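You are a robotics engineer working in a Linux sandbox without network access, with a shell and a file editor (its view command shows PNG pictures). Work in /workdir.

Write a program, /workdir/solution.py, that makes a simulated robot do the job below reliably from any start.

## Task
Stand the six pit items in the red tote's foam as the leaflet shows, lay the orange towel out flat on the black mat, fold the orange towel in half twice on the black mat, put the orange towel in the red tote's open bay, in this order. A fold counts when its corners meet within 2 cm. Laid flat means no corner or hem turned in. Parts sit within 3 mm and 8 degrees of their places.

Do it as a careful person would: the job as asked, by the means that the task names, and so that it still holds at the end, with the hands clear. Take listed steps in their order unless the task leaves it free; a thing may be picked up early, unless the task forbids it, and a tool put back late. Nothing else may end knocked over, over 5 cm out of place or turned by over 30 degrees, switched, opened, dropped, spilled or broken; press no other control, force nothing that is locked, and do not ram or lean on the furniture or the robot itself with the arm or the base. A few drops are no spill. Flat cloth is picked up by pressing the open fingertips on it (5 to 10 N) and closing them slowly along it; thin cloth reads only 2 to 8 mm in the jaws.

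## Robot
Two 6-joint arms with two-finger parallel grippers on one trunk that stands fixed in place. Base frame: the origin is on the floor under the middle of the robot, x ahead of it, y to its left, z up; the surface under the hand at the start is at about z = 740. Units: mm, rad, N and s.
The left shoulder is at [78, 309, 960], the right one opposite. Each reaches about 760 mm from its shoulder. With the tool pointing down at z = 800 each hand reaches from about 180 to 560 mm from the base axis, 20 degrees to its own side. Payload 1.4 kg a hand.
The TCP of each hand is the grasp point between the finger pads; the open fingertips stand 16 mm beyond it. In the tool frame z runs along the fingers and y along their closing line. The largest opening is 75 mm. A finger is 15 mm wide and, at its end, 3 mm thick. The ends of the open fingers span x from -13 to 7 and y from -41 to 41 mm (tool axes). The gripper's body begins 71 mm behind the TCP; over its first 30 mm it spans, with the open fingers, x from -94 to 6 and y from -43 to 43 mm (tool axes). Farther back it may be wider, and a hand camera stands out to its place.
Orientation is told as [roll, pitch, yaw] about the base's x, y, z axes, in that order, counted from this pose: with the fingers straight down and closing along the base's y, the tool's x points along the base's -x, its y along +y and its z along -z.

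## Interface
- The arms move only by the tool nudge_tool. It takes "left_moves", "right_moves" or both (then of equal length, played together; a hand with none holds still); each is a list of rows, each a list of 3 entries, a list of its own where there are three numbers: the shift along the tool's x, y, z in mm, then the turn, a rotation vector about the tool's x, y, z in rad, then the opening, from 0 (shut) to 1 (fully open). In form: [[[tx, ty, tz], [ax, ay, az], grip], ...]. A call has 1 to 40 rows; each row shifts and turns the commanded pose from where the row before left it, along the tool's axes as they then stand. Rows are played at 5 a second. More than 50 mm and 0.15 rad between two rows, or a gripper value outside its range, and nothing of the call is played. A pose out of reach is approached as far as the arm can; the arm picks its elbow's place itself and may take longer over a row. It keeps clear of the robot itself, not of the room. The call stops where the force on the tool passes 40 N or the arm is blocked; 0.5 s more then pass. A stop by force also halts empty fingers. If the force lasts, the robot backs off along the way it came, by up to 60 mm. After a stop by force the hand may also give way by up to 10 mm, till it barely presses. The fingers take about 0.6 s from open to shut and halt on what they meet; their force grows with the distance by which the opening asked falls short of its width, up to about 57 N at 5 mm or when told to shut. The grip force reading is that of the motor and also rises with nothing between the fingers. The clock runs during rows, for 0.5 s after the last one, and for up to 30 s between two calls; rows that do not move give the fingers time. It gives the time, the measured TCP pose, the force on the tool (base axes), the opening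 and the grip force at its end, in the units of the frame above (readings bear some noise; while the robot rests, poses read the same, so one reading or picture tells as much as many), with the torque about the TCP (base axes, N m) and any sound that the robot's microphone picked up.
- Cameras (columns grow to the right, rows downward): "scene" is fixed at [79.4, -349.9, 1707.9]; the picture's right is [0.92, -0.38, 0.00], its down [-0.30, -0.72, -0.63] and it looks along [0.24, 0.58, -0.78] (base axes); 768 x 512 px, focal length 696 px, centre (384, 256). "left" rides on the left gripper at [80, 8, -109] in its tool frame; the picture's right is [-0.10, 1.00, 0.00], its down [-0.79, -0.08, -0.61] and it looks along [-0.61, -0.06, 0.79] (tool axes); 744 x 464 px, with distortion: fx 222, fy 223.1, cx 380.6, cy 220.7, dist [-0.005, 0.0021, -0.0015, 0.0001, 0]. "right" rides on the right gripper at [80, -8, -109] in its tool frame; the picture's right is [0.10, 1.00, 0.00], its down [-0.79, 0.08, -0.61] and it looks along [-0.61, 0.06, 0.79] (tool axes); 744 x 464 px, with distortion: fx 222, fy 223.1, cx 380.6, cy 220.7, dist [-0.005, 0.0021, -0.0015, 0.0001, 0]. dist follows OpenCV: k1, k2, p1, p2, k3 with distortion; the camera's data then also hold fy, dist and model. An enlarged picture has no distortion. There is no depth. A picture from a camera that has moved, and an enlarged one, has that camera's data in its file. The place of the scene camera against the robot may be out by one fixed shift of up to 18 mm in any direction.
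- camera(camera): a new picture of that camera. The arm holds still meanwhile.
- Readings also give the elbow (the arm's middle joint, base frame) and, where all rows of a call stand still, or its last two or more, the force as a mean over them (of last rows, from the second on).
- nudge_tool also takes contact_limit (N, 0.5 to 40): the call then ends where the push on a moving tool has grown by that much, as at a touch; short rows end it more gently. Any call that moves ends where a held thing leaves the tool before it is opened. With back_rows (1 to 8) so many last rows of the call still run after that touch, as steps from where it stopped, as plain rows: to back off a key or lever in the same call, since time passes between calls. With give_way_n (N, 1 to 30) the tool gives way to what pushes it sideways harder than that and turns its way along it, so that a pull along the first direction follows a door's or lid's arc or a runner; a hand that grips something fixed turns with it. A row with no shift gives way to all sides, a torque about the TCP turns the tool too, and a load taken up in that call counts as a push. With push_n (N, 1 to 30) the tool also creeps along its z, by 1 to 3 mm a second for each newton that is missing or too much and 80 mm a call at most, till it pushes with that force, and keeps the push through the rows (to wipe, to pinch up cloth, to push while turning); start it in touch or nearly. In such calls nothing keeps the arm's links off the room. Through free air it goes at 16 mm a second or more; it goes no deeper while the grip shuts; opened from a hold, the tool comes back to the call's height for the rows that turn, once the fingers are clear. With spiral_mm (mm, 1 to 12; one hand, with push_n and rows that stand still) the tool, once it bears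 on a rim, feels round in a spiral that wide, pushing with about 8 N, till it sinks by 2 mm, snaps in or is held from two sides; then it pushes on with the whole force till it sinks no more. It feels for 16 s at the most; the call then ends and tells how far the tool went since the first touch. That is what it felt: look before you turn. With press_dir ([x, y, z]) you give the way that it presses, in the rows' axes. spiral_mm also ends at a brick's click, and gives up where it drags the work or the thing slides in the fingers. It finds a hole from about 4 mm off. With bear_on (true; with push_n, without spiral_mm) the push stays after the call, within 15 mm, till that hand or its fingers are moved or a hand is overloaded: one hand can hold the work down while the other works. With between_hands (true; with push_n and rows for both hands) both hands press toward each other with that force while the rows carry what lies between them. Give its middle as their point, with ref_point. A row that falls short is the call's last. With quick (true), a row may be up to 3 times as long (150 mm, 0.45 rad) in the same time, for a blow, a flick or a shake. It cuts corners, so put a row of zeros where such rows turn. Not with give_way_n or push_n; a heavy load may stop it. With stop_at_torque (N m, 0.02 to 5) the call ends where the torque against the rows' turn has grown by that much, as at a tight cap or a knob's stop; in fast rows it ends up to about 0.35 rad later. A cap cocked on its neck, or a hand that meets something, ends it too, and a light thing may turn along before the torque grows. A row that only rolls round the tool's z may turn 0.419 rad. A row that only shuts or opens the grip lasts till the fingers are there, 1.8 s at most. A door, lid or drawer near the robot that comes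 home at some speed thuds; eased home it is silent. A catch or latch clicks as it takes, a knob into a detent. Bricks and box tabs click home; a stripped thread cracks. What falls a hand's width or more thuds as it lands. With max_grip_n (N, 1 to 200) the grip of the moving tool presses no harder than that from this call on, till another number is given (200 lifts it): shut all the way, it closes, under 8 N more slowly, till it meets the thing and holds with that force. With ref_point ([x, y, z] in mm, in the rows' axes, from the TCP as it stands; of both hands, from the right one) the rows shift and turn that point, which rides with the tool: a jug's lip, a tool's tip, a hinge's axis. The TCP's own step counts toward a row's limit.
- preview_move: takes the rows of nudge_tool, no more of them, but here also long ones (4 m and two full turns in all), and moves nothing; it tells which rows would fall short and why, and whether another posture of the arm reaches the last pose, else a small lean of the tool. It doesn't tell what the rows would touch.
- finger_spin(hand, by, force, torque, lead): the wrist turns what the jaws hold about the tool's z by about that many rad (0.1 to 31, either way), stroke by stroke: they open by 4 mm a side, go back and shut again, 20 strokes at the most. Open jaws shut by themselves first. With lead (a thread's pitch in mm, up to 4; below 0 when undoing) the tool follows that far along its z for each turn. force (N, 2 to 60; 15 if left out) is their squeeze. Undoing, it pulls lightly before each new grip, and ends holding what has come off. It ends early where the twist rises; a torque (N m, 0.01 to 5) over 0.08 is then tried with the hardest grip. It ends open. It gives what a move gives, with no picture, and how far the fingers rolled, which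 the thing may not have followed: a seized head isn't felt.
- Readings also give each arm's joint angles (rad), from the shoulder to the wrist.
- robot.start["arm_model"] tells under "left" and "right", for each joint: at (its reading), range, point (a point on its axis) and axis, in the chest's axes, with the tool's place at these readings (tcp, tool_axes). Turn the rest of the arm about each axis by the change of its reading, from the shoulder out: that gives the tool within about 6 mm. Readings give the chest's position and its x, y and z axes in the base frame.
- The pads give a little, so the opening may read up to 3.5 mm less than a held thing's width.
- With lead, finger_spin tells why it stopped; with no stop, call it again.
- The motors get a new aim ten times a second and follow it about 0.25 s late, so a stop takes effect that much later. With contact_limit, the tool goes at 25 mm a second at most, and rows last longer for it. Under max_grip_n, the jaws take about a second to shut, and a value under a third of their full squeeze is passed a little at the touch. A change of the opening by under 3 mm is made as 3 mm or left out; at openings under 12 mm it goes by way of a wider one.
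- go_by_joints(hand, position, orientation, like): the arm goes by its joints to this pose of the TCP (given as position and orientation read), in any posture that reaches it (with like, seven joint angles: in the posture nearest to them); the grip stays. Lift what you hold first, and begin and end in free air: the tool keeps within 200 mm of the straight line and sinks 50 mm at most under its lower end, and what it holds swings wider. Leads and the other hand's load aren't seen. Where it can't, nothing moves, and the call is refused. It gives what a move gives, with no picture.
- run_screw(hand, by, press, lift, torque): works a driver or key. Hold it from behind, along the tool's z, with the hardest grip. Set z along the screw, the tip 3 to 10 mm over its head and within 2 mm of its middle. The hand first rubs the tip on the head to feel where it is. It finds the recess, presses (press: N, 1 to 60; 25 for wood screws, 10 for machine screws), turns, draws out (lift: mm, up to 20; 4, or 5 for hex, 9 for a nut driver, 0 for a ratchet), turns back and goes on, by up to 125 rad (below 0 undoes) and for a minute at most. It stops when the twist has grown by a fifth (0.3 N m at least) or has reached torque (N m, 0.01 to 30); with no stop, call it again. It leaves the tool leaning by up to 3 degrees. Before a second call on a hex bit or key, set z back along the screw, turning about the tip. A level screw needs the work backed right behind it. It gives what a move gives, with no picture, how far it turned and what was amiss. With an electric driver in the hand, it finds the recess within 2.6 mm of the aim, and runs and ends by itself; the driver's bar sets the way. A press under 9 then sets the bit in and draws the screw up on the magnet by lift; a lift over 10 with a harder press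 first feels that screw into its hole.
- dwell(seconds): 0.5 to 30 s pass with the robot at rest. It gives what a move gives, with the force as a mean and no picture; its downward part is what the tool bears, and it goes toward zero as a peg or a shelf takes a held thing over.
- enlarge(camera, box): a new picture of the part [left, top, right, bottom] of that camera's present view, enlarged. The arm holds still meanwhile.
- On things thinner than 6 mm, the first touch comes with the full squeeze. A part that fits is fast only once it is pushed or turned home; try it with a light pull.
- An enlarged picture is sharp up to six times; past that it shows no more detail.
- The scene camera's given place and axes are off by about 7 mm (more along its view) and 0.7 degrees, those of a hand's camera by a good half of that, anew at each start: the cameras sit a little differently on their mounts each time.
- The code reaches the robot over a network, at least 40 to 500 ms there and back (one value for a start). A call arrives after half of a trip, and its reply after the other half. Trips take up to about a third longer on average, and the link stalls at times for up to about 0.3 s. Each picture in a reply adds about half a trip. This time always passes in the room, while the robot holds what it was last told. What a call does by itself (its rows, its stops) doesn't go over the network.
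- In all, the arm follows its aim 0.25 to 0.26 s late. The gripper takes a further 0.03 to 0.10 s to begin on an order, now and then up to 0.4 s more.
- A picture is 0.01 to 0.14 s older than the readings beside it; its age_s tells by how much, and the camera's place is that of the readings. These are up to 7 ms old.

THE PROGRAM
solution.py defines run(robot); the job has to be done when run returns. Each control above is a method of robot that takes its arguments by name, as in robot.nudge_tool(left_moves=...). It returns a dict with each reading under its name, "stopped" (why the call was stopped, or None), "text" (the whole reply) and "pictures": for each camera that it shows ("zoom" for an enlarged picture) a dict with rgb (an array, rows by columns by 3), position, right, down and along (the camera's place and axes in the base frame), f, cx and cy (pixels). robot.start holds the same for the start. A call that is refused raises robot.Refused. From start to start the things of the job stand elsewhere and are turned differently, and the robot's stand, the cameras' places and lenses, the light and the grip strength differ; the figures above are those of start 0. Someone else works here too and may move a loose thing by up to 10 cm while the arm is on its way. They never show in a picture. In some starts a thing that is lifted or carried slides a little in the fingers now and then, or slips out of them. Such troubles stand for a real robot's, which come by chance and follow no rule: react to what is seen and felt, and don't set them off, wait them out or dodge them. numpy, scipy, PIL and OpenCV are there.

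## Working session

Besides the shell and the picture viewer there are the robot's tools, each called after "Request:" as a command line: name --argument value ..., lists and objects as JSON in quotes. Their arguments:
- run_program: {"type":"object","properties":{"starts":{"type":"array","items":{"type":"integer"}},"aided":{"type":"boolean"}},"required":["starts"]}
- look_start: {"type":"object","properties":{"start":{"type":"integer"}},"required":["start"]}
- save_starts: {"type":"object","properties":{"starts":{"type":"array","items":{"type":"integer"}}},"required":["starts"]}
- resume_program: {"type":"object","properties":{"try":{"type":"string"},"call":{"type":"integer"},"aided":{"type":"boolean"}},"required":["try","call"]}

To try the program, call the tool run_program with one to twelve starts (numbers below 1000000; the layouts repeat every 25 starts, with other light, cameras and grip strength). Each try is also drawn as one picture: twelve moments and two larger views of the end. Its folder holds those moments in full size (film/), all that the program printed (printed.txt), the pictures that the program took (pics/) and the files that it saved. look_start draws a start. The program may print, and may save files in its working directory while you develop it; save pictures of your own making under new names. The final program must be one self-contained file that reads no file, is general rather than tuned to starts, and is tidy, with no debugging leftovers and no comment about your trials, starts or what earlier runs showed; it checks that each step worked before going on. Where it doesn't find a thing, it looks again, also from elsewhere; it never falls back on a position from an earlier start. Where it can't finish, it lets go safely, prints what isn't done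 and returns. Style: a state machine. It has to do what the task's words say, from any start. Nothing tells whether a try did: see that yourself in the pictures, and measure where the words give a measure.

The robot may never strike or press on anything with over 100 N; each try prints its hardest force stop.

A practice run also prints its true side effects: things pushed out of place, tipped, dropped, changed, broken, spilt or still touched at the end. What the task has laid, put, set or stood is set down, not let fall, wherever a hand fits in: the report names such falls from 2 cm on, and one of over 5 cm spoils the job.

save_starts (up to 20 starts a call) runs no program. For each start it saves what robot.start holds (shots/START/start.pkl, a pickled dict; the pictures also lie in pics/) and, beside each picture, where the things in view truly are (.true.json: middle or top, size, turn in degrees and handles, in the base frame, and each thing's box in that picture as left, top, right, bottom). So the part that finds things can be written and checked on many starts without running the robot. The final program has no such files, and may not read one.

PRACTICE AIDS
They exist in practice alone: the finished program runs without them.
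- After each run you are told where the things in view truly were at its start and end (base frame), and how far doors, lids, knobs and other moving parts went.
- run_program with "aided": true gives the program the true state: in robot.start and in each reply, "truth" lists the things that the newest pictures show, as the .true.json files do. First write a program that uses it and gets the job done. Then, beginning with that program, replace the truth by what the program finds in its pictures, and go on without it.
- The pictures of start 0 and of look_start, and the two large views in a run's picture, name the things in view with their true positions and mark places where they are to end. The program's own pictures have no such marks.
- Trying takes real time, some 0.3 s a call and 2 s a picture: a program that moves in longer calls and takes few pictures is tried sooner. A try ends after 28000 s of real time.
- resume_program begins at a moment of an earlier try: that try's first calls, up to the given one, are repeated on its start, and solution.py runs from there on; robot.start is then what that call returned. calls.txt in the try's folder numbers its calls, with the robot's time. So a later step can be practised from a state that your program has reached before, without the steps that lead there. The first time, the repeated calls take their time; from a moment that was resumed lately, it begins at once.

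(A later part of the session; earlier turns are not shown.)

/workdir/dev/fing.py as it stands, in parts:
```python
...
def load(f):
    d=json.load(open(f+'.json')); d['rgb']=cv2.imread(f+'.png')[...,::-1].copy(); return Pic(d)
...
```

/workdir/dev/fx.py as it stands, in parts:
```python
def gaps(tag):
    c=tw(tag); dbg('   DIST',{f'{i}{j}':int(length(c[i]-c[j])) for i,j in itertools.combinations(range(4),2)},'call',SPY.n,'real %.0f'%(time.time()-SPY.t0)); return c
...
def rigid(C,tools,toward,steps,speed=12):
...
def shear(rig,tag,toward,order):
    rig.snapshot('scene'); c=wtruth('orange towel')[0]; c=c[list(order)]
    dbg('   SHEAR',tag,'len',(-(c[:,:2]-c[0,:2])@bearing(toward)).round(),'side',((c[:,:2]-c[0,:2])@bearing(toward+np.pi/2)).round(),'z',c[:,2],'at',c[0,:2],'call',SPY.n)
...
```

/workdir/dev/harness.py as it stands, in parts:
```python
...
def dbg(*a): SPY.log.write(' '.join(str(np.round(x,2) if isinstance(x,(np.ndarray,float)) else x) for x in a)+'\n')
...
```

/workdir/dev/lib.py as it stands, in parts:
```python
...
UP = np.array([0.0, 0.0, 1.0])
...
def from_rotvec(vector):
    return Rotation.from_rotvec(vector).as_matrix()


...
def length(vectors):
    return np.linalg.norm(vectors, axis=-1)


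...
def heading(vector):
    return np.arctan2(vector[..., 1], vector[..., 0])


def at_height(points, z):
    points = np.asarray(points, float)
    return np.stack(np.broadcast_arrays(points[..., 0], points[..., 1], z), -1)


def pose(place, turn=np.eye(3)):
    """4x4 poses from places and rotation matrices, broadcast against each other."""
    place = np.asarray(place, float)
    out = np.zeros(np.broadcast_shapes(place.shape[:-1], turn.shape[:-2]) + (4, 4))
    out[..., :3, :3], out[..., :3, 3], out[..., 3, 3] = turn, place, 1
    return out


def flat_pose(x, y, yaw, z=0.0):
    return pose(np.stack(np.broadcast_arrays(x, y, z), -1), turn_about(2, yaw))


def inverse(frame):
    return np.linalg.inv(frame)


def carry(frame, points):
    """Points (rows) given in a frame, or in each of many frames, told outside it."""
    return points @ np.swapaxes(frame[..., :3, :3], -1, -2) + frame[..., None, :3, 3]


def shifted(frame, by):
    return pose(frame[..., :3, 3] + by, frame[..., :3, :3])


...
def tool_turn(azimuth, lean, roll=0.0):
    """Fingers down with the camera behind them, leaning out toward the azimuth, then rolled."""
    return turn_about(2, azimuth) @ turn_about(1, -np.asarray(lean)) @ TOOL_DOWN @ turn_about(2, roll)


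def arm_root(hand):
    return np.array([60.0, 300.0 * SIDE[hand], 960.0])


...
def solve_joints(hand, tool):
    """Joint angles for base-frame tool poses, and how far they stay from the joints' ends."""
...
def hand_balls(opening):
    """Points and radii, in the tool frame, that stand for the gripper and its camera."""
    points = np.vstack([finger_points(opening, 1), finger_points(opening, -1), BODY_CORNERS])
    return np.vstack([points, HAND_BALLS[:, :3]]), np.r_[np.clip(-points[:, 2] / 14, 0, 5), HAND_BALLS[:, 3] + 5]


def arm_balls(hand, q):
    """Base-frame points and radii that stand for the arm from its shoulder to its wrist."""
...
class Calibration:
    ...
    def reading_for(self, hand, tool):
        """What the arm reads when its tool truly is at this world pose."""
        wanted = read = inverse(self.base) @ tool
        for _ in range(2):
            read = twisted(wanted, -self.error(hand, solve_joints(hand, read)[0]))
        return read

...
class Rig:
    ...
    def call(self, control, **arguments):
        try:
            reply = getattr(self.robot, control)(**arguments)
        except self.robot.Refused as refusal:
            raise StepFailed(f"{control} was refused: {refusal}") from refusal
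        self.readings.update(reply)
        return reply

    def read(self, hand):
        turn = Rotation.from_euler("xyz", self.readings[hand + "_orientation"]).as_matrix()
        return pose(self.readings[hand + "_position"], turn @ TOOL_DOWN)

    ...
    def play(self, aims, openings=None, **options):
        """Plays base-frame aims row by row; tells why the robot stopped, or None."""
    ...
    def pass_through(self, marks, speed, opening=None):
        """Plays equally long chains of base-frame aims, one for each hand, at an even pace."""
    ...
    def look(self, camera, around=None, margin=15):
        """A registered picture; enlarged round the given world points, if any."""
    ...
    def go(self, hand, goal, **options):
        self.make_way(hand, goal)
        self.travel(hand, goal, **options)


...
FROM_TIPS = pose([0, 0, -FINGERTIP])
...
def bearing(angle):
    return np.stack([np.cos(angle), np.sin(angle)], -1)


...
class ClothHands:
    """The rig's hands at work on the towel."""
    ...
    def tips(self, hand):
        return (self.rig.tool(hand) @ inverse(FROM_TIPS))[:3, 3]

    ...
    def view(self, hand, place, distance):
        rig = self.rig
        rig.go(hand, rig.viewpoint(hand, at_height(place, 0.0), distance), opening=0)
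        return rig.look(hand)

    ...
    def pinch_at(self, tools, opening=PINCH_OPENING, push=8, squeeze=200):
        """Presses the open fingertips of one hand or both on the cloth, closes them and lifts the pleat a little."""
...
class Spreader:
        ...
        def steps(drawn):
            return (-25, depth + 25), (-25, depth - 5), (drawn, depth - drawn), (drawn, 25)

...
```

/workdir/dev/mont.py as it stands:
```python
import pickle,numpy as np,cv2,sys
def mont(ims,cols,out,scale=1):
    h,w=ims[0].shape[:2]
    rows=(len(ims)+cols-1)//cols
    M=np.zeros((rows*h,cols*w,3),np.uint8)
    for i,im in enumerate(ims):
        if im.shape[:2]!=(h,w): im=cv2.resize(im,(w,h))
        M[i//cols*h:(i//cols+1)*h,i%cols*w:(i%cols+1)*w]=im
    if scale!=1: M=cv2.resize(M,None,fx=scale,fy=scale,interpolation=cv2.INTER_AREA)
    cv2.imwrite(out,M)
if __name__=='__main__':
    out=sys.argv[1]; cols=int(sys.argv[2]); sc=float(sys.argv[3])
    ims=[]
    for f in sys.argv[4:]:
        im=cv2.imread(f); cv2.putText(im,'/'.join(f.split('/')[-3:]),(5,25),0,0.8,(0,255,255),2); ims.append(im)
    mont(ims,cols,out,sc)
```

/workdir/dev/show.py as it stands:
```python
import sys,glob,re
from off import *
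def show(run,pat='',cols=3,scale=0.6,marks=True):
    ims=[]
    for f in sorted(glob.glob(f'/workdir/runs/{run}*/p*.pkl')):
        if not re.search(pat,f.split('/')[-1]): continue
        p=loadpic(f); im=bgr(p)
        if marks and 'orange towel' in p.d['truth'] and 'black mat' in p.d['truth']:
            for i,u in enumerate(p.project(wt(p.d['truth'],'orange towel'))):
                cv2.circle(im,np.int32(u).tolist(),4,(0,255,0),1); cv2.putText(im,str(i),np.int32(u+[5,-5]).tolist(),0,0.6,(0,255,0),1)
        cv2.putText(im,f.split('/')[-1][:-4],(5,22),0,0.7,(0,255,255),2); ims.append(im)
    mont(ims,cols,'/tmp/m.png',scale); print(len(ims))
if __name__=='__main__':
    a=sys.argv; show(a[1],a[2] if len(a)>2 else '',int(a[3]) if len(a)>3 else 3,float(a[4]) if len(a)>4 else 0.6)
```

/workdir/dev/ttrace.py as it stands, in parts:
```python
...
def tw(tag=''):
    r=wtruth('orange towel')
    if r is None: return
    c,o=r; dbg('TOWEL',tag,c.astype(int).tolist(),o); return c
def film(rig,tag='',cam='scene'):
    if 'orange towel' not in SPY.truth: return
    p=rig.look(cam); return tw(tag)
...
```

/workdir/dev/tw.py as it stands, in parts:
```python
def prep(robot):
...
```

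```bash
cd /workdir/dev; cat off.py | head -30; sed -n 160,182p ../src/30_rig.py; cat build.py; cat > t_flip.py <<'E'
from off import *
def q_of(root,yaw,hand,T):
    base=flat_pose(0,0,yaw,-742.); r=carry(base,arm_root(hand)[None])[0]; base=shifted(base,at_height(np.array(root)-r[:2],0.))
    q,m=solve_joints(hand,inverse(base)@T)
    pts,rad=hand_balls(30); a,ar=arm_balls(hand,q)
    z=np.minimum((carry(T,pts)[...,2]-rad).min(-1),(carry(base,a)[...,2]-ar).min(-1))
    return m,z
for name,root,yaw in (('A',(-325,-110),0),('B',(-375,140),0),('12',(-475,140),0),('6',(-554,-156),np.pi/4),('13',(-655,-55),np.pi/4),('6R',(-130,-580),np.pi/4),('13R',(-230,-479),np.pi/4),('20R',(-280,-330),np.pi/4)):
  h='right' if 'R' in name else 'left'
  for X in (-80,50):
    for s in (1,-1):
      out=[]
      for flip in (0,np.pi):
       for lean in (-45,-30,-15,0,15,30,45,60):
        T=pose([X,-s*170,0],tool_turn(flip,np.radians(lean)))@FROM_TIPS
        m,z=q_of(root,yaw,h,shifted(T,8*UP))
        if m<0.05 or z<0: continue
        ts=np.arange(0,150,5)
        E=pose([X,s*130,50],from_rotvec(np.radians(ts)[:,None]*[-s,0,0])@T[:3,:3])@FROM_TIPS
        m,z=q_of(root,yaw,h,E); ok=ts[(m>0.05)&(z>12)]
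        out.append(f"{'f' if flip else ''}{lean}:{ok.max() if len(ok) else '-'}")
      print(name,X,s,*out)
E
python3 t_flip.py
```

```text
import pickle,json,glob,time,sys
from lib import *
from mont import mont
np.set_printoptions(suppress=True,linewidth=200)
def wt(T,name):
    m=T['black mat']; W=inverse(flat_pose(m['top'][0],m['top'][1],np.radians(m['yaw']+90),742.)); t=T[name]
    if 'own_corners' in t: return carry(W,np.array(t['own_corners']))
    c=carry(W,np.array([t['centre']]))[0]; return flat_pose(c[0],c[1],np.radians(t['yaw']-m['yaw']-90),t['foot_top_z'][0]-742)
class FakeRobot:
    Refused=ValueError
    def __init__(s,d): s.start=d
def start(s):
    import os
    fn=f'/tmp/st{s}.pkl'
    d=pickle.load(open(f'/workdir/shots/{s}/start.pkl','rb')); T={}
    for f in glob.glob(f'/workdir/shots/{s}/pics/*.true.json'):
        for t in json.load(open(f))['things']: T[t['name']]=t
    rig=Rig(FakeRobot(d)); pics=[Picture(d['pictures'][c],c) for c in('scene','left','right')]
    if os.path.exists(fn):
        rig.calibration,X=pickle.load(open(fn,'rb'))
        for p,x in zip(pics,X): p.frame,p.hidden,p.locked=x
        return rig,pics,T
    rig.calibrate(pics)
    pickle.dump((rig.calibration,[(p.frame,p.hidden,p.locked) for p in pics]),open(fn,'wb'))
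    return rig,pics,T
def loadpic(f):
    d=pickle.load(open(f,'rb'))
    p=Picture(dict(rgb=cv2.imdecode(d['rgb'],1),f=d['focal'][0],fy=d['focal'][1],cx=d['centre'][0]+.5,cy=d['centre'][1]+.5,dist=d['dist'],right=[1,0,0],down=[0,1,0],along=[0,0,1],position=[0,0,0]),d['camera'])
    p.frame=d['frame']; p.hidden=cv2.imdecode(d['hidden'],0); p.locked=d['locked']; p.d=d; p.orange=towel_pixels(p); p.covered=cv2.imdecode(d['covered'],0) if 'covered' in d else cv2.dilate(p.hidden,np.ones((9,9)))
    return p
        points, radii = self.body(hand, q, opening)
        floor = (self.distance(points, (*spare, *self.blocks)) - radii).min(-1)
        room = (self.distance(points, (*spare, "table", "foam", "rim", "towel")) - radii).min(-1)
        costs[index] = (lean[index] ** 2 + 6 * np.maximum(0.25 - margin, 0) + 0.1 * abs(q[:, 5])
                        + 0.02 * np.maximum(7 - room, 0) ** 2 + NEVER * ((floor < 0) | (room < -5)))
        if "towel" in self.blocks and "towel" not in spare:
            costs[index] += 0.03 * np.maximum(-(self.distance(points, spare) - radii).min(-1), 0)
        return costs

    def clearance(self, hand, q, spare=(), opening=None):
        points, radii = self.body(hand, q, opening)
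        return (self.distance(points, spare) - radii).min(-1)

    def play(self, aims, openings=None, **options):
        """Plays base-frame aims row by row; tells why the robot stopped, or None."""
        count = max(len(way) for way in aims.values())
        for first in range(0, count, 40):
            moves, reached = {}, dict(self.aim)
            for hand, way in aims.items():
                rows = moves[hand + "_moves"] = []
                widths = np.broadcast_to((openings or {}).get(hand, self.opening[hand]), count)
                for i in range(first, min(first + 40, count)):
                    goal = way[min(i, len(way) - 1)]
import glob,sys,symtable,builtins,ast,re
parts=[open(f).read().rstrip()+'\n' for f in sorted(glob.glob('/workdir/src/*.py'))]
code='\n\n'.join(parts)
open('/workdir/dev/lib.py','w').write(code)
def check(code):
    top=symtable.symtable(code,'s','exec')
    known={s.get_name() for s in top.get_symbols() if s.is_assigned() or s.is_imported() or s.is_namespace()}|set(dir(builtins))
    def walk(t):
        for s in t.get_symbols():
            if s.is_referenced() and (s.is_global() or t is top) and s.get_name() not in known|{'self'}: print('UNDEFINED',s.get_name(),'in',t.get_name())
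        for c in t.get_children(): walk(c)
    walk(top)
    tree=ast.parse(code)
    defined=set(re.findall(r'def (\w+)',code))|set(re.findall(r'^    (\w+)(?:, (?:\w+))* ?[:=]',code,re.M))
    for n in ast.walk(tree):
        if isinstance(n,ast.Attribute) and isinstance(n.ctx,ast.Store): defined.add(n.attr)
    for n in ast.walk(tree):
        if isinstance(n,ast.Attribute) and n.attr not in defined:
            v=n.value; nm=v.id if isinstance(v,ast.Name) else v.attr if isinstance(v,ast.Attribute) else None
            if nm in('self','rig','picture','calibration','item','transfer','cloth'): print('NO ATTR',nm,n.attr,n.lineno)
if len(sys.argv)>1:
    if sys.argv[1]!='final':
        code+='\n\n'+open('/workdir/dev/harness.py').read()+''.join('\n\n'+open(f).read() for f in sys.argv[1:])
    open('/workdir/solution.py','w').write(code)
    compile(code,'solution.py','exec')
check(code)
A -80 1 -30:5 -15:20 0:35 15:40
A -80 -1 -30:40 -15:60 0:70 15:70 30:70 45:60
A 50 1 -15:- 0:15 15:30 30:50 45:60
A 50 -1 0:55 15:70 30:65 45:70
B -80 1 -15:55 0:70 15:70 30:65 45:65
B -80 -1 -30:- -15:10 0:25 15:35 30:45
B 50 1 15:70 30:65 45:75
B 50 -1 0:- 15:15 30:35 45:60
12 -80 1 15:70 30:65 45:75
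12 -80 -1 -15:- 0:0 15:20 30:40 45:60
12 50 1 45:75
12 50 -1 15:- 30:5 45:35
6 -80 1 0:- 15:- 30:15 45:45
6 -80 -1 30:70 45:75
6 50 1 30:- 45:-
6 50 -1
13 -80 1 30:5 45:55
13 -80 -1 45:75
13 50 1
13 50 -1
6R -80 1 -30:- -15:- 0:- 15:- 30:- 45:- f-30:- f-15:- f0:- f15:- f30:-
6R -80 -1
6R 50 1 -15:- 0:- 15:- 30:- 45:- f-30:- f-15:- f0:- f15:-
6R 50 -1
13R -80 1 -30:- -15:- 0:- 15:- 30:- 45:- f-30:- f-15:- f0:-
13R -80 -1
13R 50 1 -15:- 0:- 15:- 30:- 45:-
13R 50 -1
20R -80 1 -30:- -15:- 0:0 15:5 30:10
20R -80 -1 15:35 30:15 45:5 f-30:5 f-15:- f0:-
20R 50 1 -15:- 0:- 15:- 30:0 45:10
20R 50 -1 45:55 f-30:-
```

```bash
cd /workdir/dev; cat >> fx.py <<'E'
def flip(robot,opening=52,inset=36,squeeze=200,zend=50,back=30,side=45,tilt=65,lean=35,out=((3,0),(8,0),(14,0),(24,0),(40,2),(60,10),(75,30),(80,60))):
    rig=prep(robot); C=ClothHands(rig); h='left'
    c=gaps('strip')[:,:2]; a,b=(c[1]+c[2])/2,(c[0]+c[3])/2; to=heading(b-a); d=bearing(to); n=bearing(to+np.pi/2); order=(3,0,1,2)
    p=a+side*n+inset*d
    tool=pose(at_height(p,0.),tool_turn(to-np.pi/2,np.radians(lean)))@FROM_TIPS
    rig.go(h,shifted(tool,80*UP),opening=opening); rig.look(h); tools={h:tool}; C.pinch_at(tools,opening,squeeze=squeeze)
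    E=length(b-a)-inset-back-inset
    rigid(C,tools,to,[(15,50,0),(60,110,10),(130,145,25),(200,125,45)],15); shear(rig,'mid',to,order); film(rig,'',h)
    c=tw()[:,:2]; b2=(c[0]+c[3])/2; E+=(b2-b)@d; tools={h:shifted(tool,at_height(n*((b2-b)@n),0.))}
    rigid(C,tools,to,[(E-25,zend+35,tilt),(E,zend,tilt)]); shear(rig,'laid',to,order); film(rig,'',h); rig.look('scene',at_height(np.array([b2+40*d,b2-230*d+150*n]),30.))
    dbg('tips',C.tips(h).round(),'target',b2)
    D=at_height(d,0.)@rig.calibration.base[:3,:3]
    rig.play({h:[shifted(rig.aim[h],s*D+z*UP) for s,z in out]},{h:np.minimum(np.arange(1,len(out)+1)*12,45)}); rig.load[h]=None
    shear(rig,'END',to,order); C.view(h,b2-90*d+60*n,220); gaps('fold2')
    return rig,C
E
./X "flip(robot)"
```

```text
(no output)
```

Request:
resume_program --try "034_start2" --call 434 --aided true

```text
start 2: the program ran to its end; ended at 968 s after 26 calls; force stops 0; side effects: none; picture: runs/039_start2/film.png
truly, at the start (base frame, mm): yellow oil bottle middle [331.0, 49.0, 781.0], turned -98.0 degrees; blue cleaner bottle middle [533.0, 77.0, 778.0], turned 140.0 degrees; clear wheel tube middle [435.0, 94.0, 766.0], turned -50.0 degrees; green battery tin middle [536.0, 157.0, 759.0], turned -40.0 degrees; purple step gauge middle [372.0, 60.0, 756.0], turned -88.0 degrees; pink grease pot middle [284.0, -58.0, 759.0], turned 54.0 degrees; orange towel middle [460.0, 268.0, 768.0], its own corners [[373.0, 310.0, 745.0], [477.0, 198.0, 745.0], [396.0, 250.0, 769.0], [551.0, 367.0, 746.0]], 22% lying open; black mat top [435.0, 160.0, 742.0], turned -90.0 degrees; red tote's open bay top [471.0, -230.0, 744.0], turned -90.0 degrees; red tote middle [425.0, -230.0, 754.0], turned -90.0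 degrees
truly, at the end (base frame, mm): yellow oil bottle middle [303.0, -137.0, 793.0], turned -127.0 degrees; blue cleaner bottle middle [303.0, -187.0, 790.0], turned 108.0 degrees; clear wheel tube middle [302.0, -241.0, 778.0], turned -66.0 degrees; green battery tin middle [303.0, -307.0, 771.0], turned 90.0 degrees; purple step gauge middle [345.0, -194.0, 768.0], turned -90.0 degrees; pink grease pot middle [344.0, -288.0, 771.0], turned 54.0 degrees; orange towel middle [480.0, 225.0, 756.0], its own corners [[545.0, 329.0, 754.0], [544.0, 261.0, 786.0], [538.0, 237.0, 770.0], [540.0, 328.0, 745.0]], 26% lying open; black mat top [435.0, 160.0, 742.0], turned -90.0 degrees; red tote's open bay top [469.0, -229.0, 744.0], turned -90.0 degrees; black motor box middle [340.0, -470.0, 758.0], turned 7.0 degrees; yellow wheel box middle [348.0, -545.0, 755.0], turned -4.0 degrees; red tote middle [423.0, -229.0, 754.0], turned -90.0 degrees; shipping label middle [508.0, -505.0, 815.0], turned -90.0 degrees; white shell box middle [395.0, -630.0, 774.0], turned 0.0 degrees; label feeder middle [546.0, -505.0, 777.0], turned -90.0 degrees; pit kit leaflet middle [797.0, -78.0, 873.0], turned -89.0 degrees
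real 109 s
```

```bash
cd /workdir/dev; ./T 039 | grep -v TOWEL; python3 show.py 039 'p0[12][0-9]' 3 0.7
```

```text
== /workdir/runs/039_start2/log.txt
STATE begin call 0 real 0
STATE look_at_fingers call 3 real 10
 DIST {'01': 397,'02': 400,'03': 10,'12': 12,'13': 395,'23': 398} call 7 real 23
 PINCH left [ 49 -164] closing 88.0 lean 35.0 width 7.5 tips [ 61 -171 9]
 SHEAR mid len [ 0 -1 145 139] side [ 0 -5 8 9] z [ 3 12 153 123] at [105 168] call 16
 SHEAR laid len [ 0 -1 67 72] side [ 0 -5 8 10] z [ 3 12 76 53] at [105 168] call 19
tips [ 54 107 55] target [107.5 168.5]
 SHEAR END len [ 0 -1 67 91] side [ 0 -5 -6 -1] z [ 3 12 44 28] at [105 168] call 24
 DIST {'01': 75,'02': 93,'03': 10,'12': 29,'13': 78,'23': 94} call 26 real 109
5
```

View /tmp/m.png

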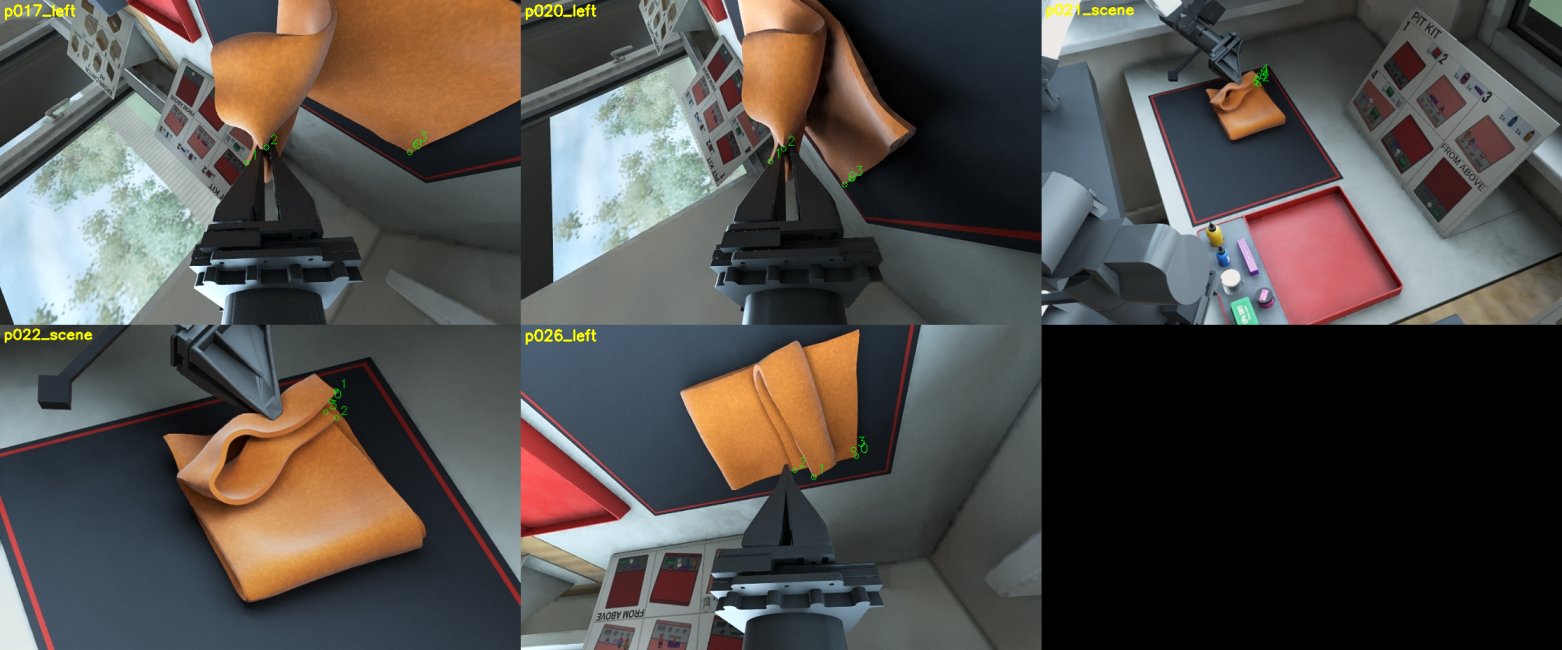

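```bash
cd /workdir/dev; cat >> fx.py <<'E'
def laydown(robot,opening=52,inset=36,squeeze=200,zend=28,back=58,side=45,lean=10,start=(-60,110),high=25):
    rig=prep(robot); C=ClothHands(rig); h='left'
    c=gaps('strip')[:,:2]; b,a=(c[1]+c[2])/2,(c[0]+c[3])/2; to=heading(b-a); d=bearing(to); n=bearing(to-np.pi/2); order=(1,2,3,0)
    p=a+side*n+inset*d
    tool=pose(at_height(p,0.),tool_turn(to+np.pi/2,np.radians(lean)))@FROM_TIPS
    rig.go(h,shifted(tool,80*UP),opening=opening); rig.look(h); C.pinch_at({h:tool},opening,squeeze=squeeze)
    def go(o,steps,speed=15):
        ts=[pose(at_height(o+s*d,z),tool_turn(to+np.pi/2,np.radians(l)))@FROM_TIPS for s,z,l in steps]
        aims=[rig.calibration.reading_for(h,t) for t in ts]; q,m=solve_joints(h,np.array(aims))
        if m.min()<0.03: dbg('!!',steps,m.round(2))
        rig.pass_through({h:aims},speed); shear(rig,steps[-1],to,order)
    o=np.array(start,float)
    go(o,[(-20,150,lean+10),(60,300,45),(0,385,60)],22); rig.call('dwell',seconds=1); film(rig)
    go(o,[(0,350,55),(40,305,48),(120,225,35)]); film(rig)
    go(o,[(195,150,25)]); film(rig); film(rig,'',h)
    c=tw()[:,:2]; o=(c[1]+c[2])/2+side*n
    go(o,[(150,125,20),(95,80,15),(back,zend,lean)],12); film(rig,'',h)
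    D=at_height(d,0.)@rig.calibration.base[:3,:3]
    out=((0,0),(-4,0),(-9,0),(-14,0),(-19,0),(-24,3),(-26,20),(-26,60))
    rig.play({h:[shifted(rig.aim[h],s*D+z*UP) for s,z in out]},{h:(12,20,30,40,50,60,60,60)}); rig.load[h]=None
    shear(rig,'END',to,order); C.view(h,o+90*d,220); gaps('fold2')
    return rig,C
E
./X "laydown(robot)"
```

```text
(no output)
```

Request:
resume_program --try "034_start2" --call 434 --aided true

```text
start 2: the program ran to its end; ended at 987 s after 33 calls; force stops 0; side effects: none; picture: runs/040_start2/film.png
truly, at the start (base frame, mm): yellow oil bottle middle [331.0, 49.0, 781.0], turned -98.0 degrees; blue cleaner bottle middle [533.0, 77.0, 778.0], turned 140.0 degrees; clear wheel tube middle [435.0, 94.0, 766.0], turned -50.0 degrees; green battery tin middle [536.0, 157.0, 759.0], turned -40.0 degrees; purple step gauge middle [372.0, 60.0, 756.0], turned -88.0 degrees; pink grease pot middle [284.0, -58.0, 759.0], turned 54.0 degrees; orange towel middle [460.0, 268.0, 768.0], its own corners [[373.0, 310.0, 745.0], [477.0, 198.0, 745.0], [396.0, 250.0, 769.0], [551.0, 367.0, 746.0]], 22% lying open; black mat top [435.0, 160.0, 742.0], turned -90.0 degrees; red tote's open bay top [471.0, -230.0, 744.0], turned -90.0 degrees; red tote middle [425.0, -230.0, 754.0], turned -90.0 degrees
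truly, at the end (base frame, mm): yellow oil bottle middle [303.0, -137.0, 793.0], turned -127.0 degrees; blue cleaner bottle middle [303.0, -187.0, 790.0], turned 108.0 degrees; clear wheel tube middle [302.0, -241.0, 778.0], turned -66.0 degrees; green battery tin middle [303.0, -307.0, 771.0], turned 90.0 degrees; purple step gauge middle [345.0, -194.0, 768.0], turned -90.0 degrees; pink grease pot middle [344.0, -288.0, 771.0], turned 54.0 degrees; orange towel middle [373.0, 134.0, 758.0], its own corners [[403.0, 160.0, 785.0], [363.0, 168.0, 746.0], [440.0, 197.0, 745.0], [400.0, 132.0, 772.0]], 31% lying open; black mat top [435.0, 160.0, 742.0], turned -90.0 degrees; red tote's open bay top [469.0, -229.0, 744.0], turned -90.0 degrees; black motor box middle [340.0, -470.0, 758.0], turned 7.0 degrees; red tote middle [423.0, -229.0, 754.0], turned -90.0 degrees; yellow wheel box middle [348.0, -545.0, 755.0], turned -4.0 degrees; shipping label middle [508.0, -505.0, 815.0], turned -90.0 degrees; white shell box middle [395.0, -630.0, 774.0], turned 0.0 degrees; label feeder middle [546.0, -505.0, 777.0], turned -90.0 degrees; pit kit leaflet middle [797.0, -78.0, 873.0], turned -89.0 degrees
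real 176 s
```

```bash
cd /workdir/dev; ./T 040 | grep -v TOWEL; python3 show.py 040 'p0[123][0-9]' 3 0.7
```

```text
== /workdir/runs/040_start2/log.txt
STATE begin call 0 real 0
STATE look_at_fingers call 3 real 10
 DIST {'01': 397,'02': 400,'03': 10,'12': 12,'13': 395,'23': 398} call 7 real 23
 PINCH left [ 59 161] closing 88.0 lean 10.0 width 8.4 tips [ 57 161 15]
 SHEAR (0,385,60) len [ 0 3 73 75] side [ 0 66 75 67] z [ 69 60 398 416] at [-101 46] call 17
 SHEAR (120,225,35) len [ 0 32 -1 6] side [ 0 77 50 45] z [ 4 3 231 255] at [-73 8] call 21
 SHEAR (195,150,25) len [ 0 32 -72 -64] side [ 0 76 50 48] z [ 4 3 151 175] at [-72 8] call 24
 SHEAR (58,28,10) len [ 0 32 -35 -18] side [ 0 76 39 42] z [ 4 3 28 49] at [-72 8] call 28
 SHEAR END len [ 0 32 -35 -7] side [ 0 76 38 40] z [ 4 3 30 43] at [-72 8] call 31
 DIST {'01': 56,'02': 65,'03': 31,'12': 82,'13': 57,'23': 80} call 33 real 176
6
```

View /tmp/m.png

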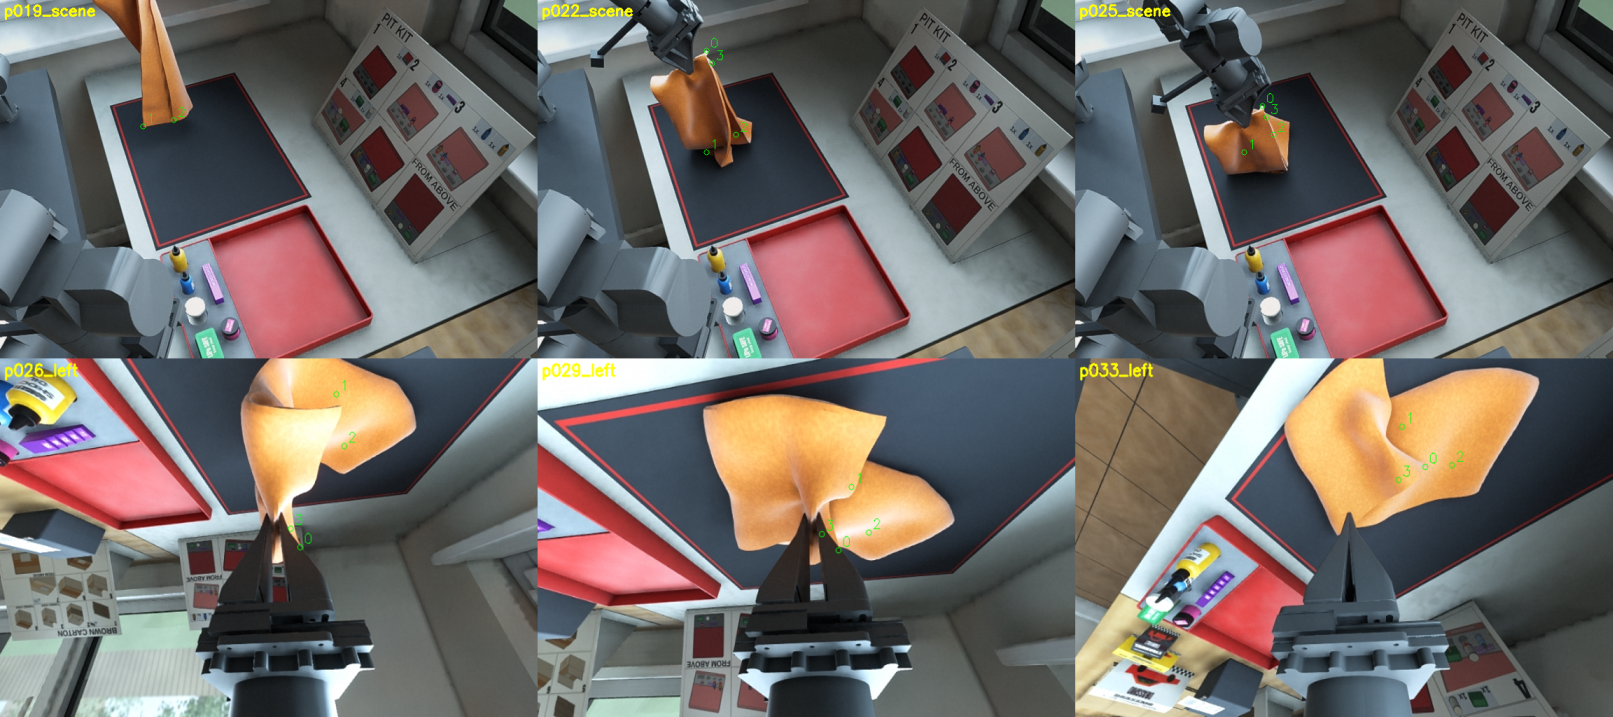

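```bash
cd /workdir/dev
python3 - <<'E'
s=open('fx.py').read()
s=s.replace("def flip(robot,opening=52,","def flip(robot,t0=0,push=8,opening=52,")
s=s.replace("tools={h:tool}; C.pinch_at(tools,opening,squeeze=squeeze)\n    E=length(b-a)-inset-back-inset","tools={h:tool}; C.pinch_at({h:pose(at_height(p,0.),from_rotvec(at_height(n,0.)*np.radians(t0))@tool[:3,:3])@FROM_TIPS},opening,squeeze=squeeze,push=push); film(rig,'',h)\n    E=length(b-a)-inset-back-inset")
open('fx.py','w').write(s)
E
./X "flip(robot,t0=-10,inset=22,lean=22,tilt=55,back=20,zend=45)"
```

```text
(no output)
```

Request:
resume_program --try "034_start2" --call 434 --aided true

```text
start 2: the program ran to its end; ended at 969 s after 28 calls; force stops 0; side effects: none; picture: runs/041_start2/film.png
truly, at the start (base frame, mm): yellow oil bottle middle [331.0, 49.0, 781.0], turned -98.0 degrees; blue cleaner bottle middle [533.0, 77.0, 778.0], turned 140.0 degrees; clear wheel tube middle [435.0, 94.0, 766.0], turned -50.0 degrees; green battery tin middle [536.0, 157.0, 759.0], turned -40.0 degrees; purple step gauge middle [372.0, 60.0, 756.0], turned -88.0 degrees; pink grease pot middle [284.0, -58.0, 759.0], turned 54.0 degrees; orange towel middle [460.0, 268.0, 768.0], its own corners [[373.0, 310.0, 745.0], [477.0, 198.0, 745.0], [396.0, 250.0, 769.0], [551.0, 367.0, 746.0]], 22% lying open; black mat top [435.0, 160.0, 742.0], turned -90.0 degrees; red tote's open bay top [471.0, -230.0, 744.0], turned -90.0 degrees; red tote middle [425.0, -230.0, 754.0], turned -90.0 degrees
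truly, at the end (base frame, mm): yellow oil bottle middle [303.0, -137.0, 793.0], turned -127.0 degrees; blue cleaner bottle middle [303.0, -187.0, 790.0], turned 108.0 degrees; clear wheel tube middle [302.0, -241.0, 778.0], turned -66.0 degrees; green battery tin middle [303.0, -307.0, 771.0], turned 90.0 degrees; purple step gauge middle [345.0, -194.0, 768.0], turned -90.0 degrees; pink grease pot middle [344.0, -288.0, 771.0], turned 54.0 degrees; orange towel middle [486.0, 204.0, 753.0], its own corners [[548.0, 338.0, 754.0], [584.0, 230.0, 747.0], [578.0, 213.0, 754.0], [543.0, 337.0, 745.0]], 34% lying open; black mat top [435.0, 160.0, 742.0], turned -90.0 degrees; red tote's open bay top [469.0, -229.0, 744.0], turned -90.0 degrees; black motor box middle [340.0, -470.0, 758.0], turned 7.0 degrees; yellow wheel box middle [348.0, -545.0, 755.0], turned -4.0 degrees; red tote middle [423.0, -229.0, 754.0], turned -90.0 degrees; shipping label middle [508.0, -505.0, 815.0], turned -90.0 degrees; white shell box middle [395.0, -630.0, 774.0], turned 0.0 degrees; label feeder middle [546.0, -505.0, 777.0], turned -90.0 degrees; pit kit leaflet middle [797.0, -78.0, 873.0], turned -89.0 degrees
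real 89 s
```

```bash
cd /workdir/dev; ./X "flip(robot,opening=40,inset=26,lean=22,tilt=55,back=16,zend=45)"
```

```text
(no output)
```

Request:
resume_program --try "034_start2" --call 434 --aided true

```text
start 2: the program ran to its end; ended at 970 s after 27 calls; force stops 0; side effects: none; picture: runs/042_start2/film.png
truly, at the start (base frame, mm): yellow oil bottle middle [331.0, 49.0, 781.0], turned -98.0 degrees; blue cleaner bottle middle [533.0, 77.0, 778.0], turned 140.0 degrees; clear wheel tube middle [435.0, 94.0, 766.0], turned -50.0 degrees; green battery tin middle [536.0, 157.0, 759.0], turned -40.0 degrees; purple step gauge middle [372.0, 60.0, 756.0], turned -88.0 degrees; pink grease pot middle [284.0, -58.0, 759.0], turned 54.0 degrees; orange towel middle [460.0, 268.0, 768.0], its own corners [[373.0, 310.0, 745.0], [477.0, 198.0, 745.0], [396.0, 250.0, 769.0], [551.0, 367.0, 746.0]], 22% lying open; black mat top [435.0, 160.0, 742.0], turned -90.0 degrees; red tote's open bay top [471.0, -230.0, 744.0], turned -90.0 degrees; red tote middle [425.0, -230.0, 754.0], turned -90.0 degrees
truly, at the end (base frame, mm): yellow oil bottle middle [303.0, -137.0, 793.0], turned -127.0 degrees; blue cleaner bottle middle [303.0, -187.0, 790.0], turned 108.0 degrees; clear wheel tube middle [302.0, -241.0, 778.0], turned -66.0 degrees; green battery tin middle [303.0, -307.0, 771.0], turned 90.0 degrees; purple step gauge middle [345.0, -194.0, 768.0], turned -90.0 degrees; pink grease pot middle [344.0, -288.0, 771.0], turned 54.0 degrees; orange towel middle [484.0, 181.0, 756.0], its own corners [[548.0, 324.0, 754.0], [529.0, 129.0, 776.0], [452.0, 52.0, 745.0], [544.0, 324.0, 745.0]], 34% lying open; black mat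 top [435.0, 160.0, 742.0], turned -90.0 degrees; red tote's open bay top [469.0, -229.0, 744.0], turned -90.0 degrees; black motor box middle [340.0, -470.0, 758.0], turned 7.0 degrees; yellow wheel box middle [348.0, -545.0, 755.0], turned -4.0 degrees; red tote middle [423.0, -229.0, 754.0], turned -90.0 degrees; shipping label middle [508.0, -505.0, 815.0], turned -90.0 degrees; white shell box middle [395.0, -630.0, 774.0], turned 0.0 degrees; pit kit leaflet middle [797.0, -78.0, 873.0], turned -89.0 degrees; label feeder middle [546.0, -505.0, 777.0], turned -90.0 degrees
real 113 s
```

```bash
cd /workdir/dev; ./T '04[12]' | grep -v "TOWEL\|STATE"; python3 show.py '04[12]' 'p0[12][0-9]' 4 0.55
```

```text
== /workdir/runs/041_start2/log.txt
 DIST {'01': 397,'02': 400,'03': 10,'12': 12,'13': 395,'23': 398} call 7 real 21
 PINCH left [ 48 -178] closing 88.0 lean 22.0 width 7.9 tips [ 53 -173 10]
 SHEAR mid len [ 0 -1 171 175] side [ 0 -5 11 20] z [ 3 12 139 126] at [108 177] call 19
 !! left [(np.float64(290.385842103848),80,55),(np.float64(315.385842103848),45,55)] [0.28 0.27] [ 11 -24]
 SHEAR laid len [ 0 -1 171 175] side [ 0 -5 11 20] z [ 3 12 138 126] at [108 177] call 21
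tips [ 56 20 122] target [110.5 177.5]
 SHEAR END len [ 0 -1 106 123] side [ 0 -5 -44 -39] z [ 3 12 5 12] at [108 177] call 26
 DIST {'01': 114,'02': 128,'03': 10,'12': 19,'13': 114,'23': 129} call 28 real 89
== /workdir/runs/042_start2/log.txt
 DIST {'01': 397,'02': 400,'03': 10,'12': 12,'13': 395,'23': 398} call 7 real 19
 PINCH left [ 48 -174] closing 88.0 lean 22.0 width 4.0 tips [ 55 -175 9]
 SHEAR mid len [ 0 -0 184 258] side [ 0 -4 22 84] z [ 3 12 122 6] at [109 164] call 18
 !! left [(np.float64(272.9093994319317),80,55),(np.float64(297.9093994319317),45,55)] [0.3 0.29] [ 18 -15]
 SHEAR laid len [ 0 -0 183 258] side [ 0 -4 22 84] z [ 3 12 122 6] at [109 164] call 20
tips [ 57 24 132] target [111 164]
 SHEAR END len [ 0 -0 195 275] side [ 0 -4 9 83] z [ 3 12 34 3] at [109 164] call 25
 DIST {'01': 197,'02': 288,'03': 9,'12': 113,'13': 198,'23': 287} call 27 real 113
12
```

View /tmp/m.png

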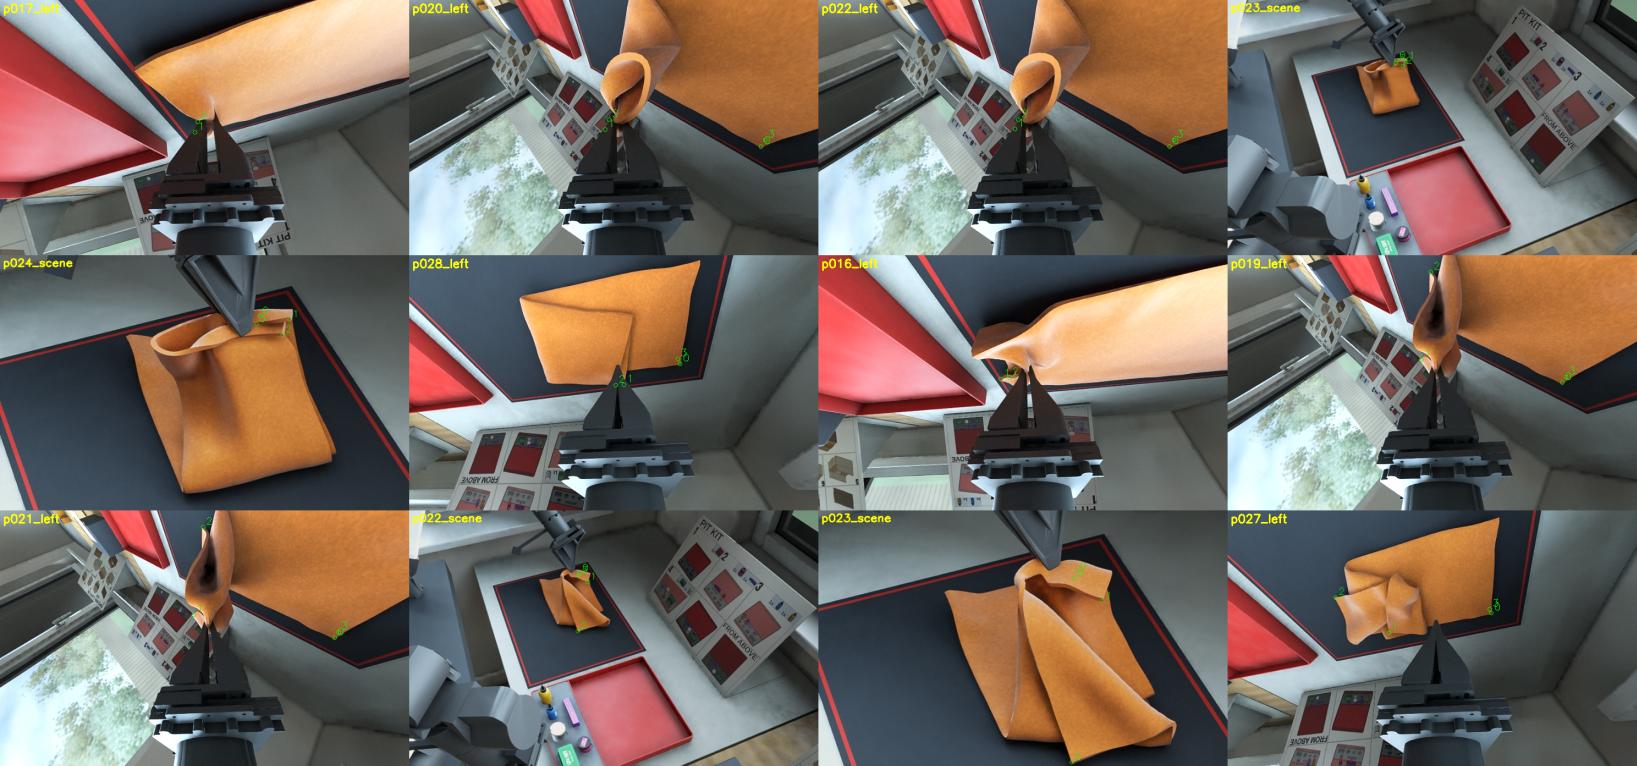

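```bash
cd /workdir/dev; ./X "flip(robot,t0=-10,inset=22,lean=22,tilt=25,back=12,zend=38,out=((1,0),(3,0),(6,0),(12,0),(22,2),(32,10),(35,30),(35,60)))"
```

```text
(no output)
```

Request:
resume_program --try "034_start2" --call 434 --aided true

```text
start 2: the program ran to its end; ended at 974 s after 29 calls; force stops 0; side effects: none; picture: runs/043_start2/film.png
truly, at the start (base frame, mm): yellow oil bottle middle [331.0, 49.0, 781.0], turned -98.0 degrees; blue cleaner bottle middle [533.0, 77.0, 778.0], turned 140.0 degrees; clear wheel tube middle [435.0, 94.0, 766.0], turned -50.0 degrees; green battery tin middle [536.0, 157.0, 759.0], turned -40.0 degrees; purple step gauge middle [372.0, 60.0, 756.0], turned -88.0 degrees; pink grease pot middle [284.0, -58.0, 759.0], turned 54.0 degrees; orange towel middle [460.0, 268.0, 768.0], its own corners [[373.0, 310.0, 745.0], [477.0, 198.0, 745.0], [396.0, 250.0, 769.0], [551.0, 367.0, 746.0]], 22% lying open; black mat top [435.0, 160.0, 742.0], turned -90.0 degrees; red tote's open bay top [471.0, -230.0, 744.0], turned -90.0 degrees; red tote middle [425.0, -230.0, 754.0], turned -90.0 degrees
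truly, at the end (base frame, mm): yellow oil bottle middle [303.0, -137.0, 793.0], turned -127.0 degrees; blue cleaner bottle middle [303.0, -187.0, 790.0], turned 108.0 degrees; clear wheel tube middle [302.0, -241.0, 778.0], turned -66.0 degrees; green battery tin middle [303.0, -307.0, 771.0], turned 90.0 degrees; purple step gauge middle [345.0, -194.0, 768.0], turned -90.0 degrees; pink grease pot middle [344.0, -288.0, 771.0], turned 54.0 degrees; orange towel middle [477.0, 243.0, 754.0], its own corners [[549.0, 338.0, 753.0], [536.0, 341.0, 769.0], [529.0, 323.0, 773.0], [544.0, 337.0, 745.0]], 27% lying open; black mat top [435.0, 160.0, 742.0], turned -90.0 degrees; red tote's open bay top [469.0, -229.0, 744.0], turned -90.0 degrees; black motor box middle [340.0, -470.0, 758.0], turned 7.0 degrees; yellow wheel box middle [348.0, -545.0, 755.0], turned -4.0 degrees; red tote middle [423.0, -229.0, 754.0], turned -90.0 degrees; shipping label middle [508.0, -505.0, 815.0], turned -90.0 degrees; white shell box middle [395.0, -630.0, 774.0], turned 0.0 degrees; label feeder middle [546.0, -505.0, 777.0], turned -90.0 degrees; pit kit leaflet middle [797.0, -78.0, 873.0], turned -89.0 degrees
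real 94 s
```

```bash
cd /workdir/dev; ./T '043' | grep -v "TOWEL\|STATE"; python3 show.py '043' 'p0[12][0-9]' 3 0.7
```

```text
== /workdir/runs/043_start2/log.txt
 DIST {'01': 397,'02': 400,'03': 10,'12': 12,'13': 395,'23': 398} call 7 real 17
 PINCH left [ 48 -178] closing 88.0 lean 22.0 width 7.7 tips [ 58 -177 8]
 SHEAR mid len [ 0 -1 156 170] side [ 0 -5 10 18] z [ 3 12 143 132] at [109 177] call 19
 SHEAR laid len [ 0 -1 46 56] side [ 0 -5 12 21] z [ 3 12 50 36] at [109 177] call 22
tips [ 59 136 33] target [111.5 177.5]
 SHEAR END len [ 0 -1 -4 14] side [ 0 -5 8 15] z [ 3 11 27 31] at [109 177] call 27
 DIST {'01': 20,'02': 32,'03': 9,'12': 19,'13': 25,'23': 34} call 29 real 94
6
```

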